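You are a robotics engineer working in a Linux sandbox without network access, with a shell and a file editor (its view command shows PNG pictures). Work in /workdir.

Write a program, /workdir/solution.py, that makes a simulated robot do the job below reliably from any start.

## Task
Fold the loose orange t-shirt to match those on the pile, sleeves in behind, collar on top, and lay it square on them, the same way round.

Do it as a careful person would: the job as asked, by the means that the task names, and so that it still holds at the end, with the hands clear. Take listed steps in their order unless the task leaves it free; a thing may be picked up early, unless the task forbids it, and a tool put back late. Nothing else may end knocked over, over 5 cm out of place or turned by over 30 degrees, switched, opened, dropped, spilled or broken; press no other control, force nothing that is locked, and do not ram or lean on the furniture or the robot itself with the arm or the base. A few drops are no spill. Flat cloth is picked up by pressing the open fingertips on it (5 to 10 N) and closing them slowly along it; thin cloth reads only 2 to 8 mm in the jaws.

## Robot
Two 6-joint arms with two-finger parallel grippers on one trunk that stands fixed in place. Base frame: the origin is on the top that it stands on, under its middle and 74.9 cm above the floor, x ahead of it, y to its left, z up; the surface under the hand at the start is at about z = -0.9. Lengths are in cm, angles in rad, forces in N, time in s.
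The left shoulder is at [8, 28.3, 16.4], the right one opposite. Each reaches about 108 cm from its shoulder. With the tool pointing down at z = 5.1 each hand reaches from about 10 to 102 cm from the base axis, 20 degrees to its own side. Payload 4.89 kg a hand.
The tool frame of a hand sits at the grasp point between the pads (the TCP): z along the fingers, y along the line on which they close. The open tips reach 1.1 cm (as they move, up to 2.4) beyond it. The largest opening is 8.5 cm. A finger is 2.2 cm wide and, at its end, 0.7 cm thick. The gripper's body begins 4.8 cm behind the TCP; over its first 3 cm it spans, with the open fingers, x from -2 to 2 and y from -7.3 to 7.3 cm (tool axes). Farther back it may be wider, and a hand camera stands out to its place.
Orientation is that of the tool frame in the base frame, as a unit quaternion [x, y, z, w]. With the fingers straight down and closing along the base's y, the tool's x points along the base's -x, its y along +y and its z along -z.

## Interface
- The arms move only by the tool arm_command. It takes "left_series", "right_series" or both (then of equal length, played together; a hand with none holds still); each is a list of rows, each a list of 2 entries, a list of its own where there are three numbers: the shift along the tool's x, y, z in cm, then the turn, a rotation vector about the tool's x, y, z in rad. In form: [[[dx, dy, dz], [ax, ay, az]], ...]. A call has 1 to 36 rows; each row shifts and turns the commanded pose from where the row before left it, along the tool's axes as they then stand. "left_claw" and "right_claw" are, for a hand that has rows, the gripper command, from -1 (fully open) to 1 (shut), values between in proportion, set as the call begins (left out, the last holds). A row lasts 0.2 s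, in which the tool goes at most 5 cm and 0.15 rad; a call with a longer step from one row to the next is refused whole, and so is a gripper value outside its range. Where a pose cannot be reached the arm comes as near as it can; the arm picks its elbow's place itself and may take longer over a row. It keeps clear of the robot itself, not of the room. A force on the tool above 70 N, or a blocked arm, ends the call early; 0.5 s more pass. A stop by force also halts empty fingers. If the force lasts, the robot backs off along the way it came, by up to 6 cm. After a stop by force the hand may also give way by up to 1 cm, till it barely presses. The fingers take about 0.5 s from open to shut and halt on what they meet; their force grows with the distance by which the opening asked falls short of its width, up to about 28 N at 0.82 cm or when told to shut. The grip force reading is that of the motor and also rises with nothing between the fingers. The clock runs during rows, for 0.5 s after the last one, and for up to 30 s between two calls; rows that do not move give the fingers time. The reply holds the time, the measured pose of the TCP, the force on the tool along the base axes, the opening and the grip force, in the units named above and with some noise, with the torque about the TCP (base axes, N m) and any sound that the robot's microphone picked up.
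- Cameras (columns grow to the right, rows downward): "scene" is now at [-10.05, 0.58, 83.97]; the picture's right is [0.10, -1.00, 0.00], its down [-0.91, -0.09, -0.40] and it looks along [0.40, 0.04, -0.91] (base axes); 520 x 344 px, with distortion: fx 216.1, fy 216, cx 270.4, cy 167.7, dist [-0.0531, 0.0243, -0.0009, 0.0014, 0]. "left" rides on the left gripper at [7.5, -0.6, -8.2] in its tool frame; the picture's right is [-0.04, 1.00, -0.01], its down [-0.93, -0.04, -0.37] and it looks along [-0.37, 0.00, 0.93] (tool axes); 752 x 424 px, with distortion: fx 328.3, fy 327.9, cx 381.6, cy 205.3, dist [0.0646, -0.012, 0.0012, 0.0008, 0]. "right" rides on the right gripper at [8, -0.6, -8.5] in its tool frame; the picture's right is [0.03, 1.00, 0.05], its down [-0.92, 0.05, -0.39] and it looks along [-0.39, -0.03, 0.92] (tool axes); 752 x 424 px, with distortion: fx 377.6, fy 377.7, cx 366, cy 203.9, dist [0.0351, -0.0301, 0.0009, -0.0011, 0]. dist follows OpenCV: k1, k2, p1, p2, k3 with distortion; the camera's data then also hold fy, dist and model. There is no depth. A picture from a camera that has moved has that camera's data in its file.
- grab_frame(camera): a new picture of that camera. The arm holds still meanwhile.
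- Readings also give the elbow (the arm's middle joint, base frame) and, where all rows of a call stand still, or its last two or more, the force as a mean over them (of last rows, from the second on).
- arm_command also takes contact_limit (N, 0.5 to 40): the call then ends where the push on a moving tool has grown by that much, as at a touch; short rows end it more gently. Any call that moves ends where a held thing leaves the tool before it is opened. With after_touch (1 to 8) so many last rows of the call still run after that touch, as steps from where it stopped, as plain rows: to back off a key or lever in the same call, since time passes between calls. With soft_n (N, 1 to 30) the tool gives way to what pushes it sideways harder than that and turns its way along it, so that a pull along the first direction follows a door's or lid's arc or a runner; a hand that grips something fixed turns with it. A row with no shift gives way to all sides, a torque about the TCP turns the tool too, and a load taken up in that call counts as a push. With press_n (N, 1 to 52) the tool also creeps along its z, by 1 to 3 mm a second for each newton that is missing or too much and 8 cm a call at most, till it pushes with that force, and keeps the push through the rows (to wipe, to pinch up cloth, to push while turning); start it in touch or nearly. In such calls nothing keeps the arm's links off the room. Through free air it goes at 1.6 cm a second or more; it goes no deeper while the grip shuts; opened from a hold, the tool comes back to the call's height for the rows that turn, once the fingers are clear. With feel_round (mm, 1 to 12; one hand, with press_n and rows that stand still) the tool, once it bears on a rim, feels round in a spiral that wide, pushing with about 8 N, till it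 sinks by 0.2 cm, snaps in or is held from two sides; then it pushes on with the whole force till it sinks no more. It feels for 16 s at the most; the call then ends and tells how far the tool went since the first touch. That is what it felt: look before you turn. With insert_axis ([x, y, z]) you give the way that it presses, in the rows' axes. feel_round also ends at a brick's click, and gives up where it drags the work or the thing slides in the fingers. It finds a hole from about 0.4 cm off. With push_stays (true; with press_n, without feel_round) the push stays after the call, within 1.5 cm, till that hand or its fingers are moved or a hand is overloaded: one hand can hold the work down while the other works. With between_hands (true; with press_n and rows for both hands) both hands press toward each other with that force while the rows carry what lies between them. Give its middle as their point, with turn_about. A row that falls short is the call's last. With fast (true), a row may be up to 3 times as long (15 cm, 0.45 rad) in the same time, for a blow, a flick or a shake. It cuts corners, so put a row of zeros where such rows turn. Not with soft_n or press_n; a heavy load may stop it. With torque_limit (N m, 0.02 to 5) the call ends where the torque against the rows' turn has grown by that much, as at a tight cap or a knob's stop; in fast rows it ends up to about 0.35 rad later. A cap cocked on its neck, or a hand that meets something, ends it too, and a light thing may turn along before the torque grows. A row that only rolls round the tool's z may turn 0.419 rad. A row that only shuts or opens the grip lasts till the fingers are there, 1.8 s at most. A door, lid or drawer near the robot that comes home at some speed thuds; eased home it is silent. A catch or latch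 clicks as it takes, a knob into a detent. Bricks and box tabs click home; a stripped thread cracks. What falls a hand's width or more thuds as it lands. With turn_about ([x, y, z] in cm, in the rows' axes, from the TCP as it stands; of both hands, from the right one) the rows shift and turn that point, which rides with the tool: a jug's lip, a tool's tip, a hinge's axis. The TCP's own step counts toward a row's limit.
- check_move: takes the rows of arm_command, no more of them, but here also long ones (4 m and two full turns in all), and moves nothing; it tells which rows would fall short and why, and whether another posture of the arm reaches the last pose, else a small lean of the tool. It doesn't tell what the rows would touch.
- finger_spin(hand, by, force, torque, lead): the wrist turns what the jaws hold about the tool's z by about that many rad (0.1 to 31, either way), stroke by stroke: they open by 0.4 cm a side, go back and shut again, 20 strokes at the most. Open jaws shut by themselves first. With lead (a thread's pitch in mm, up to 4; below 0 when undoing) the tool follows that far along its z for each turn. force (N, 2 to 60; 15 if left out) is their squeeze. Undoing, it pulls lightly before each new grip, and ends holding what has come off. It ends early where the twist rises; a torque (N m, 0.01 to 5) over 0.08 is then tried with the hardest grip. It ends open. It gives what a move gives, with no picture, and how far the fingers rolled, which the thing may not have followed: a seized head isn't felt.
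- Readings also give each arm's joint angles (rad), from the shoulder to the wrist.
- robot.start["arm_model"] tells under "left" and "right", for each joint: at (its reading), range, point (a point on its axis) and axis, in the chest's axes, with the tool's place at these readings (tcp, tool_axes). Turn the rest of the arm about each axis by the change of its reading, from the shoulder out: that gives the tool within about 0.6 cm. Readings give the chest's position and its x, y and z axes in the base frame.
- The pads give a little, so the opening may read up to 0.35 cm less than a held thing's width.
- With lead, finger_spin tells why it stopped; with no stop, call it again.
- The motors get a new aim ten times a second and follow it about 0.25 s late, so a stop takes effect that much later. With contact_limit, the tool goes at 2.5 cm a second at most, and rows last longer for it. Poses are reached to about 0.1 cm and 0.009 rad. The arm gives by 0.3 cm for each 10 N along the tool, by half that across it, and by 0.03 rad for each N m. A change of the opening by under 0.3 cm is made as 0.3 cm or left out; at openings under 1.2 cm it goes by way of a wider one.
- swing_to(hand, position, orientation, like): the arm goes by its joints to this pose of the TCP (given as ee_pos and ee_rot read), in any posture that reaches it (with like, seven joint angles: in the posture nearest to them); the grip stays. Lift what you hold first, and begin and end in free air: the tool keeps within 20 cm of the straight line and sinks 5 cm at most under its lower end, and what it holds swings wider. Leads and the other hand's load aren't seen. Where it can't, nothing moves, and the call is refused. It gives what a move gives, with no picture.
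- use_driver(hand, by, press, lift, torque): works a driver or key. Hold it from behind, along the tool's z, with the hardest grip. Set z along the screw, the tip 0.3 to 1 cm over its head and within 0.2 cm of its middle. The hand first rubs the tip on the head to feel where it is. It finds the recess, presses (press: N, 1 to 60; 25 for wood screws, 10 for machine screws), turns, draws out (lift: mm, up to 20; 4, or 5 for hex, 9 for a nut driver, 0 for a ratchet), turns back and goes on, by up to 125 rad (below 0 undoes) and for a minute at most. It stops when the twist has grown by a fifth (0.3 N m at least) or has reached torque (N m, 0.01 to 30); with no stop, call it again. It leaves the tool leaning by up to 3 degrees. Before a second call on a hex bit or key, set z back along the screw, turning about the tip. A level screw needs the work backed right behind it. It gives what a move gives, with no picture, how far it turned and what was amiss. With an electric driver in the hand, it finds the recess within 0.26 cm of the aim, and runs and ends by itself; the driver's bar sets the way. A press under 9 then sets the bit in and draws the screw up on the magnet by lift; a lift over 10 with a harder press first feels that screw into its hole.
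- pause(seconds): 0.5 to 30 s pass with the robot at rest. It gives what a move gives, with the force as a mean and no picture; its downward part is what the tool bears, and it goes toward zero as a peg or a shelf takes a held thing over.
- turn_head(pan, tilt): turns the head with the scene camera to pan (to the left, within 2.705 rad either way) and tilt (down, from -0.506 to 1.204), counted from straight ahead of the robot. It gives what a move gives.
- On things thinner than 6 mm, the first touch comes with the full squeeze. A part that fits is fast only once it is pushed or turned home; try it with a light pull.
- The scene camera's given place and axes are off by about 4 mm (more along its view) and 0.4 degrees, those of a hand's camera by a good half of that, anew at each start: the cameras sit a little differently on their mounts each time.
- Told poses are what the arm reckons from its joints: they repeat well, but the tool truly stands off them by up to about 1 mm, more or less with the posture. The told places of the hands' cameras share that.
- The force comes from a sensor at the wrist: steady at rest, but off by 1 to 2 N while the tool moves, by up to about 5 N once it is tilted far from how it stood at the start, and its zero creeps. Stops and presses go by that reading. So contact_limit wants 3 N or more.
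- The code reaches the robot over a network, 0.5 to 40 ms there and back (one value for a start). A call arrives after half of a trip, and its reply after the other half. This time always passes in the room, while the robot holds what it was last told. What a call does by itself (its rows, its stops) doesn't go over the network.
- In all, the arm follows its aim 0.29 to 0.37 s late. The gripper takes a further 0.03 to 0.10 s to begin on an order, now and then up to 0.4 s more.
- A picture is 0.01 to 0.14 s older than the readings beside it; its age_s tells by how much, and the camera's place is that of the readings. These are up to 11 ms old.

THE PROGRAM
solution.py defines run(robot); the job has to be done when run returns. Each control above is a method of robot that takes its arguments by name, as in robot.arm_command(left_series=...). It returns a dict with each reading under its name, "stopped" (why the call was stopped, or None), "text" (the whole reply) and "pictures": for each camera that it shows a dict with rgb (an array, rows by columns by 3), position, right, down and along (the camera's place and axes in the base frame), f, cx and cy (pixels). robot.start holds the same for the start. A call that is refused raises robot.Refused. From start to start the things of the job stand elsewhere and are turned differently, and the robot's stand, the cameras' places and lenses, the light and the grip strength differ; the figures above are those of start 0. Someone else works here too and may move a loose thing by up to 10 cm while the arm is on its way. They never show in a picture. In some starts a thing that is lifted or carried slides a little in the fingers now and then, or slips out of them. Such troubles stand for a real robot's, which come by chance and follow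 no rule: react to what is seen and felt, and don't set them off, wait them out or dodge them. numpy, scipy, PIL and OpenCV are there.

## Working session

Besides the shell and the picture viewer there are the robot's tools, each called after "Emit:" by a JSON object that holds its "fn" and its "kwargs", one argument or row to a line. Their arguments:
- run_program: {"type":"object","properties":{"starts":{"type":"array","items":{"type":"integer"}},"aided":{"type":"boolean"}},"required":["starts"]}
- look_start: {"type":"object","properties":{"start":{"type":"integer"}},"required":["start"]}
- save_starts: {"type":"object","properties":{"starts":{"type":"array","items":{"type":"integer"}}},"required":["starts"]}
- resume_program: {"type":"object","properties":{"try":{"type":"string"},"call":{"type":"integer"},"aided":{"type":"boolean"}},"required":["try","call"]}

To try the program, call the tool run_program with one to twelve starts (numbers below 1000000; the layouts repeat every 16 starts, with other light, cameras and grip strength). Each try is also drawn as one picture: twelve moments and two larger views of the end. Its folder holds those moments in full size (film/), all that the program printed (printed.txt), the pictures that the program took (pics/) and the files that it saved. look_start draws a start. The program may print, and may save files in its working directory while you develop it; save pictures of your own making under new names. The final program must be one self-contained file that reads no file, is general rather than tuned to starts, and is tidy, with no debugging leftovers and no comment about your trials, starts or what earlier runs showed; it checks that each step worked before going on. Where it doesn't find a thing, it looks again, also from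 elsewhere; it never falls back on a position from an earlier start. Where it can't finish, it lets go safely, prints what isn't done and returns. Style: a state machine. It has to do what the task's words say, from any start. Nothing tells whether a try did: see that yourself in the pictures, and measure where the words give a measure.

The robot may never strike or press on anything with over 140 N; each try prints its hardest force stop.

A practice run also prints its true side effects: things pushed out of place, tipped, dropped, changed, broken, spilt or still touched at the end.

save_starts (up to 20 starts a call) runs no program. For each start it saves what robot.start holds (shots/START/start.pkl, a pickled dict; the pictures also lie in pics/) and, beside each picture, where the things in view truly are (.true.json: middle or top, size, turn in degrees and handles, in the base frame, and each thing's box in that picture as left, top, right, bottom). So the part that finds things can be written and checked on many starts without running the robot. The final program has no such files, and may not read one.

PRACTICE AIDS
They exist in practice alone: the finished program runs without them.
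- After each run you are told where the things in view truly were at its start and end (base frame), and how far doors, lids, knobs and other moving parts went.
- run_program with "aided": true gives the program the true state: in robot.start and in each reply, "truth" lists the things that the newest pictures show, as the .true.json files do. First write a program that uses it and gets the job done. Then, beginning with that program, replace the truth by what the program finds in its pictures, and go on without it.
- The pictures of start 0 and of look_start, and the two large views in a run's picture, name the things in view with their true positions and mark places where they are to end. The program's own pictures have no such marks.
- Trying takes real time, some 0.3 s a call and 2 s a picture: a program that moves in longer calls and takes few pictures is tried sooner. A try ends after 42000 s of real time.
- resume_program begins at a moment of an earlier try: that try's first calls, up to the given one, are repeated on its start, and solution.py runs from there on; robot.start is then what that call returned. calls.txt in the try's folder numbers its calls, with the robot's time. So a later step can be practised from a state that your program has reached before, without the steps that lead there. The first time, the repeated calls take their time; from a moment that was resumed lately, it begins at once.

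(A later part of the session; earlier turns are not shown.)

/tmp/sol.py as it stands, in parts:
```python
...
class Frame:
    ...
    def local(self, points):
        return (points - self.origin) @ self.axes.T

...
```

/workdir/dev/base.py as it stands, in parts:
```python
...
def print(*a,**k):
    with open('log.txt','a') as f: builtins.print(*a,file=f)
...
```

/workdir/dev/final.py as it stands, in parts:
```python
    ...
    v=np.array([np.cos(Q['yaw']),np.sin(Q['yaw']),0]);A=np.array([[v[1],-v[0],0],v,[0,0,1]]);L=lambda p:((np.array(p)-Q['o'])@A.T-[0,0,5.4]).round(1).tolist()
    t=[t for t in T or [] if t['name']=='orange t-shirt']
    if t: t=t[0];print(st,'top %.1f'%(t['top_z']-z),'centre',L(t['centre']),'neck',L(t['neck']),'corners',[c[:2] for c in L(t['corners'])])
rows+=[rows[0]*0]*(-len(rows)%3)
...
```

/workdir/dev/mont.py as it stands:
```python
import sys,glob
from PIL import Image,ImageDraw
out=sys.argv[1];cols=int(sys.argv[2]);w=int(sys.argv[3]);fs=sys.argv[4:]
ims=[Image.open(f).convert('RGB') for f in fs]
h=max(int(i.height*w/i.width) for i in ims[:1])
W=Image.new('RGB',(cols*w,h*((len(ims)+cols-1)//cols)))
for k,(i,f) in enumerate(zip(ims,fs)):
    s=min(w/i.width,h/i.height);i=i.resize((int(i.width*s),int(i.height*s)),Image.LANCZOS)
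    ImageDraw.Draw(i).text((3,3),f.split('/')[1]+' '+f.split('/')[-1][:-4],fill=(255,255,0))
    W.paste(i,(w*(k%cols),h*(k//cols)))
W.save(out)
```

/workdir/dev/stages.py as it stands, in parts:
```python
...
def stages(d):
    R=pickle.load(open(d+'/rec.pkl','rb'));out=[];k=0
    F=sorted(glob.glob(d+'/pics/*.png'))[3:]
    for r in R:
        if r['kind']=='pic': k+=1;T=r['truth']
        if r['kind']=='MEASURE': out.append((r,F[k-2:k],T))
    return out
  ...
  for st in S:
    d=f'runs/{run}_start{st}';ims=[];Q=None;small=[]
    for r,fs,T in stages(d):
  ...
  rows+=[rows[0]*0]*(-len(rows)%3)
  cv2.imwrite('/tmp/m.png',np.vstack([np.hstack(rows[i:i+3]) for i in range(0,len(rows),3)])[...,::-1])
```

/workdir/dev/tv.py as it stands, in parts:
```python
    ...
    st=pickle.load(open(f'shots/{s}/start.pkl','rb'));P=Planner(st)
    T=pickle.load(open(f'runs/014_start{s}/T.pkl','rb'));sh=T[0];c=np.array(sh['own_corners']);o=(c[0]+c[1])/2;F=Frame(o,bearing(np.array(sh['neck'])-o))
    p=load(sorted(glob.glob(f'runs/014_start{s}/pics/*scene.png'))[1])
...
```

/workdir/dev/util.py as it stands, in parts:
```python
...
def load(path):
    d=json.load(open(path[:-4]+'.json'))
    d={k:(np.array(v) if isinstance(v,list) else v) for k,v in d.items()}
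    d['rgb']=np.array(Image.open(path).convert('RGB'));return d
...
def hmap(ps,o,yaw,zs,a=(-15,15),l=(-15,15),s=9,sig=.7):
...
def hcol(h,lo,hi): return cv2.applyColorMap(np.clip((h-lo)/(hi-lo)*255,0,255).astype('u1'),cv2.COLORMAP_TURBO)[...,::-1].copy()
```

View /tmp/f.png

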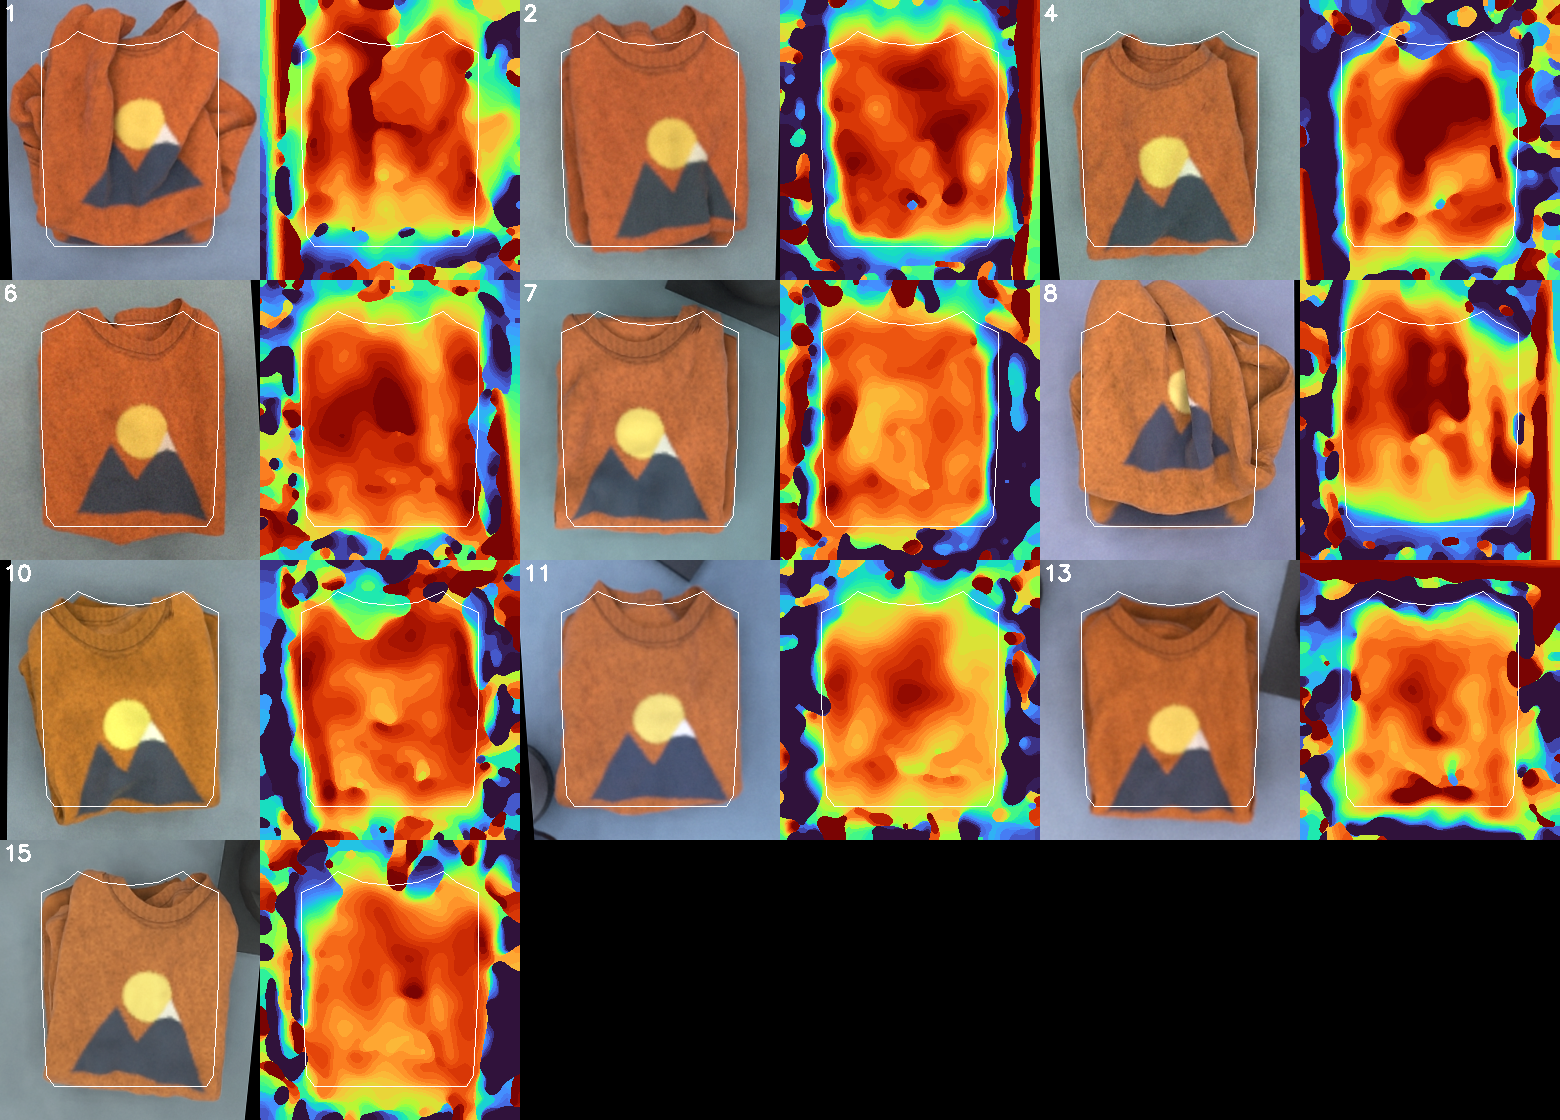

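```bash
cd /workdir && cat > dev/detail.py <<'E'
"""detail.py RUN [starts]: strip, packet, laid, patted, with heights"""
import sys;sys.path.insert(0,'dev')
from stages import *
rows=[];s=8
def norm(im): return np.uint8(np.clip(im*(185/np.percentile(im[...,0],75)),0,255))
for st in S:
    cols=[];Q=None;z0=None;tops=[]
    for r,fs,T in stages(f'runs/{run}_start{st}'):
        ps=[load(f) for f in fs];n=r['shape']
        if z0 is None: z0=r['o'][2]
        if n=='PILE' and Q is None: Q=r;continue
        if n not in('STRIP','PACKET','PILE','STACK'): continue
        F,z=(Q,Q['o'][2]+5.4) if n in('PILE','STACK') else (r,z0)
        tops+=[round(t['top_z']-z,1) for t in T or [] if t['name']=='orange t-shirt']
        l=(-4,50) if n=='STRIP' else (20,47)
        h,c,_=hmap(ps,F['o'],F['yaw'],np.arange(z-1,z+5,.15),(-12,12),l,s=s,sig=.6)
        im=norm(local(ps[1],F['o'],F['yaw'],z+(.8 if n=='STRIP' else 1.5),(-12,12),l,s));H=hcol(h,z-.5,z+4.5)
        cols.append(np.hstack([im,H]) if n=='STRIP' else np.vstack([im,H]))
    im=np.hstack(cols);W=np.zeros((54*s,120*s,3),'u1');W[:,:min(im.shape[1],120*s)]=im[:,:120*s]
    cv2.putText(W,str(st),(20,420),0,.8,(255,255,255),2);rows.append(W);print(st,*tops)
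rows+=[rows[0]*0]*(-len(rows)%2)
cv2.imwrite('/tmp/m.png',np.vstack([np.hstack(rows[i:i+2]) for i in range(0,len(rows),2)])[...,::-1])
E
python dev/detail.py 015 4 7 10 15 11 13; grep "pic scene" runs/012_start21/log.txt | sed 's/.*\], \[/[/' ; grep "pic scene" runs/012_start69/log.txt | sed 's/.*\], \[/[/'
```

```text
4 2.8 3.9 5.7 4.5
7 2.8 3.8 5.2 4.9
10 3.5 3.3 6.6 4.7
15 2.6 4.2 5.3 3.9
11 2.5 3.5 5.8 4.3
13 2.3 4.0 5.0 4.1
[58.8, 20.8, -0.6], 1.4)]
[58.1, 20.8, -0.6], 3.0)]
[57.1, 18.8, -0.6], 2.9)]
[65.7, -39.0, 5.0], 9.3)]
[65.8, -38.8, 4.8], 8.4)]
[58.8, 20.6, -0.6], 1.3)]
[58.3, 20.4, -0.6], 2.0)]
[57.5, 18.4, -0.6], 3.5)]
[66.4, -39.5, 4.8], 9.5)]
[66.1, -39.5, 3.9], 8.6)]
```

View /tmp/m.png

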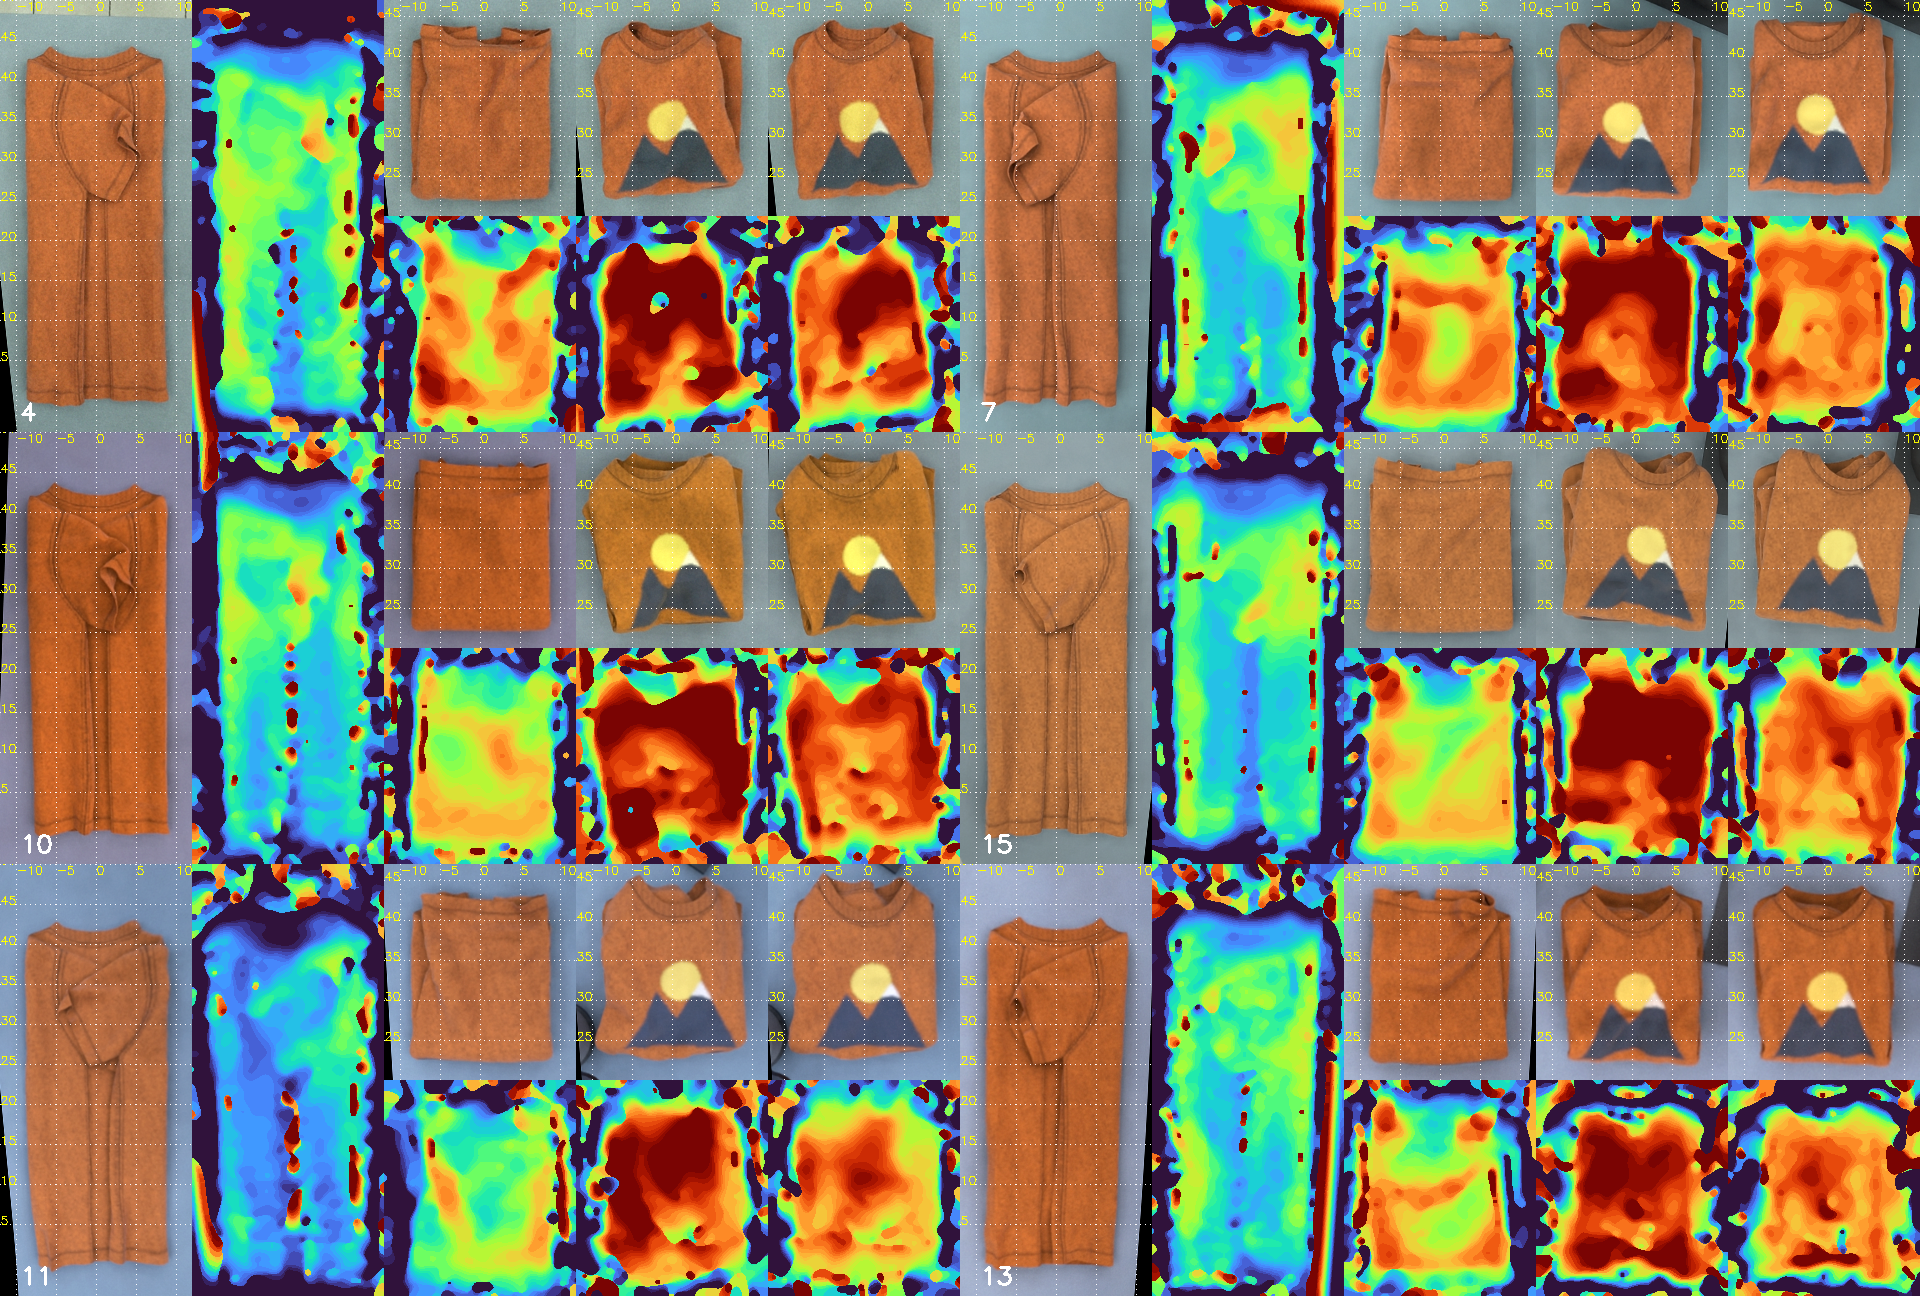

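```bash
cd /workdir && cat dev/mk.py; cat > dev/hang.py <<'E'
import sys,re;sys.path.insert(0,'dev')
from stages import *
ims=[]
for st in S:
    d=f'runs/{run}_start{st}';R=pickle.load(open(d+'/rec.pkl','rb'));F=sorted(glob.glob(d+'/pics/*.png'))[3:];k=0;Q=None
    for r in R:
        if r['kind']=='MEASURE' and r['shape']=='PILE' and Q is None: Q=r
        if r['kind']!='pic': continue
        k+=1;t=[t for t in r['truth'] or [] if t['name']=='orange t-shirt']
        if t and t[0]['top_z']>20 and Q:
            t=t[0];v=np.array([np.cos(Q['yaw']),np.sin(Q['yaw']),0]);A=np.array([[v[1],-v[0],0],v,[0,0,1]]);L=lambda p:str(((np.array(p)-Q['o'])@A.T-[0,0,5.4]).round(1).tolist()).replace(' ','')
            print(st,'top %.1f'%(t['top_z']-Q['o'][2]-5.4),'neck',L(t['neck']),'hem,sleeves',L(t['own_corners']));break
E
python dev/hang.py 015; python dev/mont.py /tmp/m.png 3 600 runs/012_start{21,69}/v_{hang3,laid,topside}.png
```

```text
import sys,glob,pickle
K={}
for f in glob.glob('shots/*/start.pkl'):
    d=pickle.load(open(f,'rb'));K[d['pictures']['scene']['f'],d['pictures']['scene']['cx']]=int(f.split('/')[1])
s=open('dev/base.py').read()+f'\nKEY={K}\n'+'''
def which(robot):
    p=robot.start.get('pictures',{}).get('scene') or robot.grab_frame(camera='scene')['pictures']['scene']
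    return KEY.get((p['f'],p['cx']))
'''
for f in sys.argv[1:]: s+=open(f).read()
open('solution.py','w').write(s)
1 top 23.1 neck [0.7,42.5,0.6] hem,sleeves [[-6.5,41.8,1.6],[4.7,41.6,0.5],[-3.7,47.0,5.7],[2.2,41.7,7.1]]
2 top 23.5 neck [-2.9,43.0,1.4] hem,sleeves [[-4.8,41.9,3.5],[-0.6,40.1,2.4],[-6.3,47.2,9.0],[3.2,42.0,9.6]]
4 top 23.4 neck [0.8,45.6,3.1] hem,sleeves [[-3.4,42.4,2.8],[-0.3,41.8,2.7],[-4.2,42.4,12.9],[4.3,43.3,10.1]]
6 top 23.2 neck [-0.2,46.2,1.4] hem,sleeves [[-2.0,41.1,3.6],[2.5,42.2,3.4],[-5.0,43.6,8.6],[2.8,43.0,10.8]]
7 top 23.4 neck [-1.3,45.2,1.3] hem,sleeves [[-3.0,43.9,2.9],[-0.5,41.8,3.5],[-5.8,45.4,10.0],[2.1,42.0,13.4]]
8 top 22.7 neck [-6.2,40.4,1.8] hem,sleeves [[-3.5,36.2,2.1],[6.2,40.5,1.1],[-5.7,45.8,4.5],[1.3,40.7,4.7]]
10 top 23.4 neck [-1.5,43.0,2.0] hem,sleeves [[-4.9,41.0,2.9],[-0.0,41.0,2.8],[-3.9,43.2,12.6],[5.1,44.9,10.5]]
11 top 23.2 neck [-2.0,43.8,1.5] hem,sleeves [[-3.6,44.3,3.3],[-1.4,41.4,1.6],[-6.3,46.7,9.0],[2.9,42.3,11.3]]
13 top 23.9 neck [-1.3,41.6,3.6] hem,sleeves [[-2.3,41.6,2.9],[1.7,40.2,2.9],[-5.9,45.4,12.0],[4.8,42.7,12.7]]
15 top 23.0 neck [1.6,40.6,1.9] hem,sleeves [[-1.5,41.6,2.3],[2.9,39.7,3.0],[-2.7,46.0,8.9],[4.8,43.1,12.1]]
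```

View /tmp/m.png

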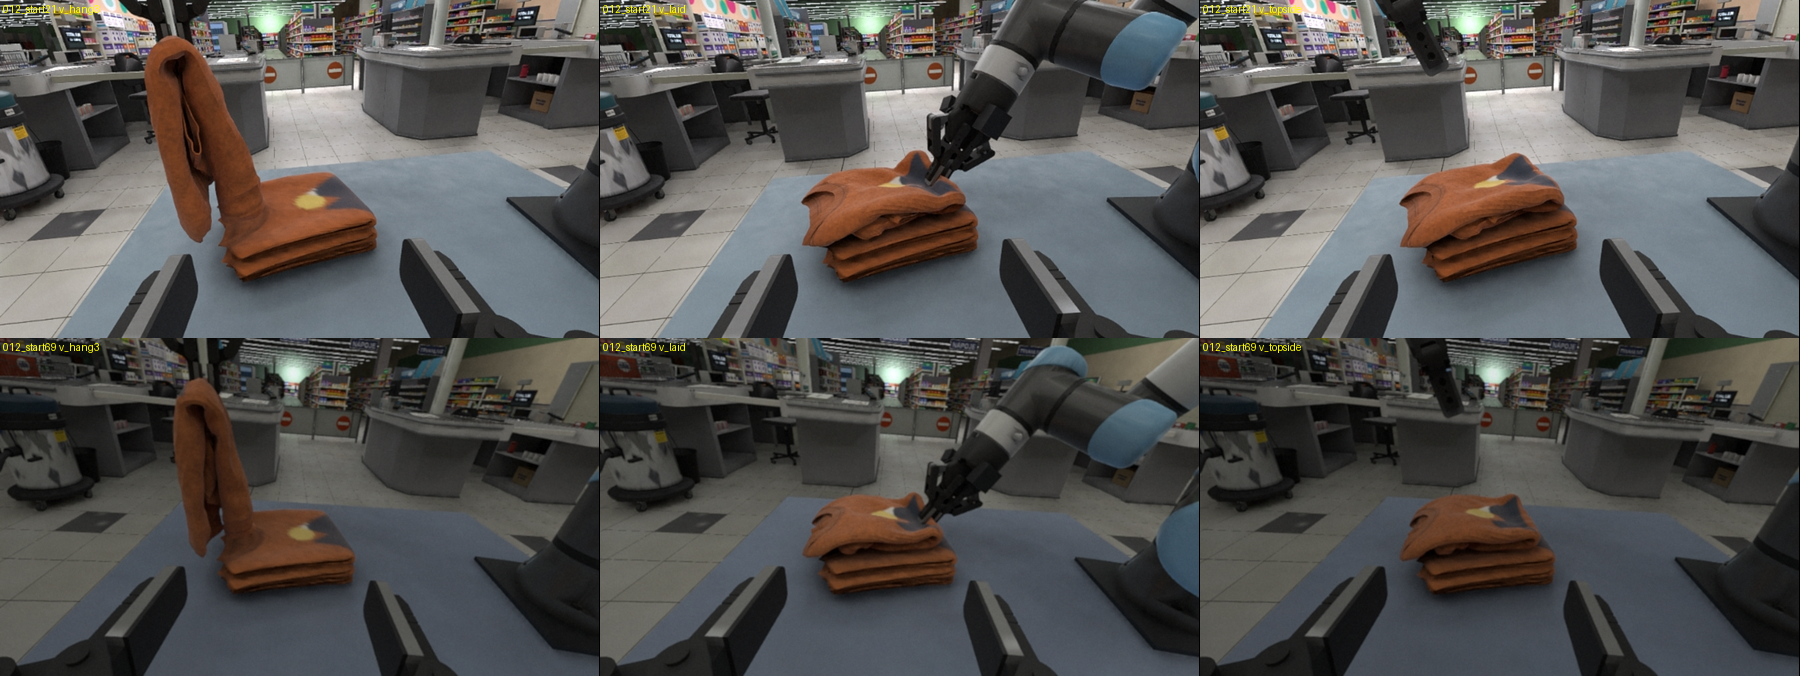

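```bash
cd /workdir; ls -la . src dev; wc -l src/*; cat src/a_geometry.py src/b_arm.py
```

```text
.:
total 84
drwxr-xr-x  8 agent agent  4096 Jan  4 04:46 .
drwxr-xr-x 22 root  root   4096 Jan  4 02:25 ..
drwxr-xr-x  2 agent agent  4096 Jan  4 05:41 dev
drwxr-xr-x  2 agent agent  4096 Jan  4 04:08 pics
drwxr-xr-x 88 agent agent  4096 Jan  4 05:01 runs
drwxr-xr-x 29 agent agent  4096 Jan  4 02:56 shots
-rw-r--r--  1 agent agent 50139 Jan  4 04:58 solution.py
drwxr-xr-x  2 agent agent  4096 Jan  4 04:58 src
drwxr-xr-x  3 agent agent  4096 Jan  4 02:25 start0

dev:
total 156
drwxr-xr-x 2 agent agent 4096 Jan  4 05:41 .
drwxr-xr-x 8 agent agent 4096 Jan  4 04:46 ..
-rw-r--r-- 1 agent agent 4836 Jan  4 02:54 base.py
-rw-r--r-- 1 agent agent 1359 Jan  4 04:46 cal.py
-rw-r--r-- 1 agent agent 1219 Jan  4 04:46 cal2.py
-rw-r--r-- 1 agent agent  875 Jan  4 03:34 cmp.py
-rw-r--r-- 1 agent agent 1242 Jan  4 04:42 cmp2.py
-rw-r--r-- 1 agent agent  553 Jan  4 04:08 cmp3.py
-rw-r--r-- 1 agent agent 1304 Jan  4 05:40 detail.py
-rw-r--r-- 1 agent agent 1971 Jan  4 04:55 diag.py
-rw-r--r-- 1 agent agent 1291 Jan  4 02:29 e1.py
-rw-r--r-- 1 agent agent 1658 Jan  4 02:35 e2.py
-rw-r--r-- 1 agent agent 3490 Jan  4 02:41 e3.py
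-rw-r--r-- 1 agent agent 1271 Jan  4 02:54 e4.py
-rw-r--r-- 1 agent agent 2962 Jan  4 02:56 e5.py
-rw-r--r-- 1 agent agent 2846 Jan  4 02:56 e5a.py
-rw-r--r-- 1 agent agent  483 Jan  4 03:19 e6.py
-rw-r--r-- 1 agent agent 3437 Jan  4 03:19 e6a.py
-rw-r--r-- 1 agent agent 2322 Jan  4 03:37 e7.py
-rw-r--r-- 1 agent agent 4413 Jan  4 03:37 e7a.py
-rw-r--r-- 1 agent agent 5857 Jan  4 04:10 e8.py
-rw-r--r-- 1 agent agent  254 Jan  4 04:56 ed.py
-rw-r--r-- 1 agent agent 1091 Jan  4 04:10 fake.py
-rw-r--r-- 1 agent agent 2815 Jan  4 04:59 fake2.py
-rw-r--r-- 1 agent agent 1457 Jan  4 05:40 final.py
-rw-r--r-- 1 agent agent  761 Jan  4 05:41 hang.py
-rw-r--r-- 1 agent agent  363 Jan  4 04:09 lay.py
-rw-r--r-- 1 agent agent 2342 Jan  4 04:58 logger.py
-rw-r--r-- 1 agent agent  470 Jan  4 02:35 mk.py
-rw-r--r-- 1 agent agent  547 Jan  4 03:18 mont.py
-rw-r--r-- 1 agent agent  903 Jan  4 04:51 pile.py
-rw-r--r-- 1 agent agent 1698 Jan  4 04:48 s1.py
-rw-r--r-- 1 agent agent 1515 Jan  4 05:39 stages.py
-rw-r--r-- 1 agent agent 1557 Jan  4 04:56 tp.py
-rw-r--r-- 1 agent agent 2625 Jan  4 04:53 tv.py
-rw-r--r-- 1 agent agent 2706 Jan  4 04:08 util.py

src:
total 68
drwxr-xr-x 2 agent agent  4096 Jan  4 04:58 .
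drwxr-xr-x 8 agent agent  4096 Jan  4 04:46 ..
-rw-r--r-- 1 agent agent  2505 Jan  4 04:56 a_geometry.py
-rw-r--r-- 1 agent agent 11748 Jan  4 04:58 b_arm.py
-rw-r--r-- 1 agent agent  5740 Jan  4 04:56 c_hands.py
-rw-r--r-- 1 agent agent  9559 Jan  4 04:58 d_vision.py
-rw-r--r-- 1 agent agent  4867 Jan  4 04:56 e_eyes.py
-rw-r--r-- 1 agent agent  7257 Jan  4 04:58 f_folds.py
-rw-r--r-- 1 agent agent  6121 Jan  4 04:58 g_job.py
   74 src/a_geometry.py
  222 src/b_arm.py
  118 src/c_hands.py
  186 src/d_vision.py
   92 src/e_eyes.py
  132 src/f_folds.py
  143 src/g_job.py
  967 total
import functools
import itertools
from collections import namedtuple

import cv2
import numpy as np
from scipy import ndimage
from scipy.optimize import least_squares
from scipy.spatial.transform import Rotation

HANDS = ("left", "right")
OTHER = {"left": "right", "right": "left"}
UP = np.array([0.0, 0.0, 1.0])
FINGERS_DOWN = Rotation.from_quat([0, 1, 0, 0])
FULL_OPENING = 8.5


# ---------------------------------------------------------------- geometry

def unit(angle):
    return np.stack([np.cos(angle), np.sin(angle), np.zeros_like(angle)], -1)


def bearing(vector):
    return np.arctan2(vector[..., 1], vector[..., 0])


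def wrap(angle):
    return (angle + np.pi) % (2 * np.pi) - np.pi


def length(vector):
    return np.linalg.norm(vector, axis=-1)


class Frame:
    """A level frame on a garment: a runs across it, l toward its collar, h up."""

    def __init__(self, origin, yaw):
        self.origin, self.yaw = np.array(origin, float), float(yaw)
        self.along, self.across = unit(self.yaw), unit(self.yaw - np.pi / 2)
        self.axes = np.array([self.across, self.along, UP])

    def __call__(self, a, l, h=0.0):
        return self.origin + np.stack(np.broadcast_arrays(a, l, h), -1) @ self.axes

    def local(self, points):
        return (points - self.origin) @ self.axes.T

    def moved(self, a=0.0, l=0.0, h=0.0, turn=0.0):
        return Frame(self(a, l, h), self.yaw + turn)

    def pose(self, a, l, h, yaw=0.0, lean_a=0.0, lean_l=0.0):
        """Tool poses (x, y, z, yaw, lean x, lean y); the wrist leans the way of the lean."""
        a, l, h, yaw, lean_a, lean_l = np.broadcast_arrays(a, l, h, yaw, lean_a, lean_l)
        lean = np.stack([lean_a, lean_l], -1) @ self.axes[:2, :2]
        return np.concatenate([self(a, l, h), (self.yaw + yaw)[..., None], lean], -1)


def orientation(pose):
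    """At yaw 0 and no lean the fingers point down and close along the base's y."""
    yaw = pose[..., 3]
    sideways, tilt = ((pose[..., 4:] * unit(yaw + turn)[..., :2]).sum(-1) for turn in (0, np.pi / 2))
    return Rotation.from_euler("ZXY", np.stack([yaw, -tilt, sideways], -1)) * FINGERS_DOWN


def pose_from(position, quaternion):
    yaw, tilt, sideways = (Rotation.from_quat(quaternion) * FINGERS_DOWN.inv()).as_euler("ZXY")
    return np.r_[position, yaw, (sideways * unit(yaw) - tilt * unit(yaw + np.pi / 2))[:2]]


def finger_reach(opening):
    """How far the fingertips stand out beyond the TCP."""
    return 2.4 - 1.3 * (opening / FULL_OPENING) ** 2


# ---------------------------------------------------------------- the arms' reach and room

CLEARANCE = 2.5
# A grip: the jaws either way round, the lean across them, and a tilt along them when high up.
Grip = namedtuple("Grip", "half_turn lean tilt", defaults=(0, 0.0, 0.0))
Hold = namedtuple("Hold", "path balls room cost")
Option = namedtuple("Option", "score paths detail", defaults=(None,))


def gap(centres_a, radii_a, centres_b, radii_b):
    """The least clearance between two sets of balls, for each of a row of postures."""
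    square = ((centres_a ** 2).sum(-1)[..., :, None] + (centres_b ** 2).sum(-1)[..., None, :]
              - 2 * centres_a @ np.swapaxes(centres_b, -1, -2))
    return (np.sqrt(np.abs(square)) - radii_a[:, None] - radii_b).min((-1, -2))


class Arm:
    """One arm, elbow up, as a chain of balls: tells how much room a tool pose leaves."""

    # Balls of the hand in the tool frame: x, y, z, radius.
    HAND = np.array([[0, 1.5, 0, 1.8], [0, -1.5, 0, 1.8], [0, 4.2, -5.5, 2.7], [0, -4.2, -5.5, 2.7],
                     [0, 0, -9, 3.8], [0, 0, -13.5, 4], [-3.3, 0, -9.5, 2.8], [7.5, 0, -10, 2.8]])
    MAST = np.array([[0, 0, 2, 5.5], [2.5, 0, 9, 3.5], [-6, 0, 9, 4], [-8, 0, 3, 4]]
                    + [[-0.27 * (z - 5), 0, z, 2.6] for z in range(12, 82, 4)])
    RADII = np.r_[7.5, 7, 7, 7.5, [5.2] * 7, 7.5, 6.5, 6.5, [4.4] * 7, 5, 4.5, 5.7, 4.5, 5.7, 4.3, 4.3,
                  HAND[:, 3]]
    TRUNK, FOREARM, WRIST, GRIPPER = slice(0, 11), slice(14, 21), slice(21, None), slice(28, None)

    def __init__(self, model, chest):
        point = np.array(model["point"])
        self.base = point[0] + chest
        self.side = np.sign(self.base[1])
        inward = (point[1] - point[0]) / length(point[1] - point[0])
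        self.offsets = (point[[1, 3, 5]] - point[0]) @ inward
        self.upper = length(np.cross(point[3] - point[0], inward))
        self.fore = length(point[4] - point[3])
        self.link = abs((point[6] - point[5]) @ model["axis"][5])
        self.tool = abs((np.array(model["tcp"]) - point[5]) @ model["axis"][6])
        self.swing_limit, self.roll_limit = model["range"][0][1], model["range"][6][1]

    def posture(self, poses):
        """For each pose: the balls' centres, and the room (cm) to joint ends, arm and mast."""
        axes = orientation(poses).as_matrix()
        back = -axes[:, :, 2]
        wrist = poses[:, :3] + self.tool * back
        radius = length((wrist - self.base)[:, :2])
        swing = (bearing(wrist - self.base)
                 + self.side * np.arcsin(np.minimum(self.offsets[2] / radius, 1)))
        outward, inward = unit(swing), unit(swing - self.side * np.pi / 2)
        link = np.cross(back, inward) * self.side
        bend = length(link)
        link /= bend[:, None]
        knuckle = wrist - self.link * link
        span = knuckle - self.offsets[2] * inward - self.base
        reach = length(span)
        cosine = (self.upper ** 2 + reach ** 2 - self.fore ** 2) / (2 * self.upper * reach)
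        rise = np.arctan2(span[:, 2], (span * outward).sum(-1)) + np.arccos(np.clip(cosine, -1, 1))
        elbow = self.base + self.upper * (np.cos(rise)[:, None] * outward + np.sin(rise)[:, None] * UP)
        roll = np.arctan2(-(axes[:, :, 1] * link).sum(-1), -(axes[:, :, 0] * link).sum(-1))
        roll = poses[:, 3] - swing + wrap(roll - poses[:, 3] + swing)

        foot = np.broadcast_to(self.base, wrist.shape)
        upper_side, fore_side = self.offsets[0] * inward, self.offsets[1] * inward
        chain = [(foot - 10 * UP, 0), (foot, 1), (foot + upper_side, 2), (elbow + upper_side, 8),
                 (elbow + fore_side, 2), (foot + span + fore_side, 8), (knuckle, 2), (wrist, 2),
                 (wrist - 7 * back, 2)]
        balls = [chain[0][0]]
        for (start, _), (end, count) in zip(chain, chain[1:]):
            balls += [start + (end - start) * (k + 1) / count for k in range(count)]
        balls += [poses[:, :3] + axes @ ball[:3] for ball in self.HAND]
        balls, radii = np.stack(balls, 1), self.RADII
        room = [self.upper + self.fore - 0.5 - reach, reach - 15.5, radius - self.offsets[2] - 1.5,
                20 * (self.roll_limit - 0.03 - abs(roll)), 20 * (self.swing_limit - abs(swing)),
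                20 * (bend - 0.3), gap(balls, radii, self.MAST[:, :3], self.MAST[:, 3]) - 1.5]
        for part, other in ((self.WRIST, self.TRUNK), (self.GRIPPER, self.FOREARM)):
            room.append(gap(balls[:, part], radii[part], balls[:, other], radii[other]) - CLEARANCE)
        return balls, np.min(room, 0)

    def polar(self, pose):
        """A pose as seen from the arm's base: bearing, distance, height, yaw against the bearing, lean."""
        offset = pose[..., :2] - self.base[:2]
        result = np.array(pose)
        result[..., 0], result[..., 1] = bearing(offset), length(offset)
        result[..., 3] -= result[..., 0]
        return result

    def cartesian(self, polar):
        result = np.array(polar, float)
        result[..., 3] += result[..., 0]
        result[..., :2] = self.base[:2] + result[..., 1:2] * unit(result[..., 0])[..., :2]
        return result

    def unwound(self, path):
        """The same path with its yaw in the full turn that suits the last joint."""
        yaw = self.polar(path)[:, 3]
        middle = (yaw.max() + yaw.min()) / 2 - 0.25 * self.side
        return path + [0, 0, 0, wrap(middle) - middle, 0, 0]


def subdivided(paths, step, turn):
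    """Equally long paths with each leg cut into pieces of at most this step (cm) and turn (rad)."""
    legs = np.diff(paths, axis=1)
    counts = np.maximum(length(legs[..., :3]) / step, length(legs[..., 3:]) / turn).max(0)
    marks = np.r_[0, np.cumsum(np.maximum(np.ceil(counts), 1))]
    ticks = np.arange(marks[-1] + 1)
    return [np.stack([np.interp(ticks, marks, column) for column in path.T], 1) for path in paths]


def hanging(pose):
    """Nine points spread over the folded shirt as it hangs from a hand."""
    return np.stack([pose[..., :3] + a * unit(pose[..., 3]) - depth * UP
                     for a in (-6, 0, 6) for depth in (3, 10, 17)], -2)


def ranked(options):
    return sorted(options, key=lambda option: -option[0])


def grips(leans=(0.0,), tilts=(0.0,)):
    return [Grip(*values) for values in itertools.product((0, 1), leans, tilts)]


class Planner:
    """Deals paths out to the hands and finds ways through free air."""

    AMPLE = 4.0

    def __init__(self, start):
        self.arms = {hand: Arm(start["arm_model"][hand], start["chest position"]) for hand in HANDS}
        self.random = np.random.default_rng(0)
        self.pile = None

    def posture(self, hand, poses, on_pile=False):
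        """An arm's balls and room at each pose; the pile counts too, unless the work is on it."""
        balls, room = self.arms[hand].posture(poses)
        if self.pile and not on_pile:
            local = self.pile.frame.local(balls[:, Arm.WRIST])
            nearest = np.clip(local, [*PILE.low, 0], [*PILE.high, PILE.thickness + 0.5])
            room = np.minimum(room, 2 * (length(local - nearest) - Arm.RADII[Arm.WRIST]).min(1))
        return balls, room

    def raised(self, hand):
        """A pose in which the arm hides little from the scene camera."""
        arm = self.arms[hand]
        return arm.cartesian([-0.2 * arm.side, 46, 38, 0, 0, 0])

    def aside(self, hand, swing=0.55):
        """A pose that leaves the middle to the other arm."""
        arm = self.arms[hand]
        return arm.cartesian([swing * arm.side, 45, 40, 0, 0, 0])

    def holds(self, hand, path, choices, on_pile=False):
        """The ways in which one hand has room to do a path with one of these grips."""
        aloft = np.clip((path[:, 2:3] - path[:, 2].min() - 3) / 25, 0, 1)
        paths = []
        for grip in choices:
            yaw = path[:, 3] + np.pi * grip.half_turn
            lean = grip.lean * unit(yaw) + grip.tilt * aloft * unit(yaw + np.pi / 2)
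            paths.append(self.arms[hand].unwound(np.c_[path[:, :3], yaw, path[:, 4:] + lean[:, :2]]))
        balls, room = (np.split(values, len(paths)) for values in self.posture(hand, np.vstack(paths), on_pile))
        return [Hold(paths[k], balls[k], min(room[k].min(), self.AMPLE), 13 * grip.lean ** 2 + abs(grip.tilt))
                for k, grip in enumerate(choices) if room[k].min() > 0]

    def share(self, paths, choices):
        """The best few ways to give two paths to the two hands."""
        options = []
        for left_path, right_path in (paths, paths[::-1]):
            lefts = self.holds("left", left_path, choices)
            rights = lefts and self.holds("right", right_path, choices)
            pairs = ranked((min(left.room, right.room) - left.cost - right.cost, left, right)
                           for left, right in itertools.product(lefts, rights))
            for score, left, right in pairs[:80]:
                if sum(option.score >= score for option in options) >= 4:
                    break
                between = gap(left.balls, Arm.RADII, right.balls, Arm.RADII).min() - CLEARANCE
                if between > 0:
                    options.append(Option(min(score, between - left.cost - right.cost),
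                                          {"left": left.path, "right": right.path}))
        return ranked(options)

    def alone(self, hand, path, choices, on_pile=False):
        """The ways for one hand to do a path while the other arm stands aside."""
        idle = np.array([self.aside(OTHER[hand], swing) for swing in (-0.2, 0.15, 0.55, 1.0)])
        others, _ = self.posture(OTHER[hand], idle)
        options = []
        for hold in self.holds(hand, path, choices, on_pile):
            rooms = [min(hold.room, gap(hold.balls, Arm.RADII, balls, Arm.RADII).min() - CLEARANCE)
                     for balls in others]
            if max(rooms) > 0:
                options.append(Option(max(rooms) - hold.cost, {hand: hold.path, OTHER[hand]: idle[np.argmax(rooms)]},
                                      hand))
        return ranked(options)

    def room(self, paths, laden):
        """The room at each pose of both hands' paths; from a laden hand hangs the folded shirt."""
        balls, rooms = zip(*(self.posture(hand, paths[hand]) for hand in HANDS))
        rooms = [*rooms, gap(balls[0], Arm.RADII, balls[1], Arm.RADII) - CLEARANCE]
        if laden:
            cloth, trunk = hanging(paths[laden]), balls[HANDS.index(laden)][:, Arm.TRUNK]
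            rooms += [gap(cloth, np.full(9, 2.5), Arm.MAST[:, :3], Arm.MAST[:, 3]),
                      gap(cloth, np.full(9, 2.5), trunk, Arm.RADII[Arm.TRUNK])]
        return np.min(rooms, 0)

    def routes(self, starts, goals, laden=None):
        """Yields clear ways to the goals: the plain arch first, then ever wider detours."""
        share = np.linspace(0, 1, 25)[:, None]
        arch = np.sin(np.pi * share) ** 0.75
        for spread in np.linspace(0, 1.5, 900):
            paths = {hand: np.tile(starts[hand], (len(share), 1)) for hand in HANDS}
            for hand, goal in goals.items():
                arm = self.arms[hand]
                start, end = arm.polar(starts[hand]), arm.polar(goal)
                detour = spread * self.random.normal(0, [0.3, 8, 8, 0.5, 0.15, 0.15])
                detour[2] = abs(detour[2]) + min(length(goal[:2] - starts[hand][:2]) / 5, 4)
                pace = np.exp(spread * self.random.normal(0, 0.5, 6))
                progress = share * pace / (1 + share * (pace - 1))
                paths[hand] = arm.cartesian(start + progress * (end - start) + arch * detour)
            room = self.room(paths, laden)
            if room.min() >= min(room[0], room[-1], 2.5) - 0.3:
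                yield paths
```

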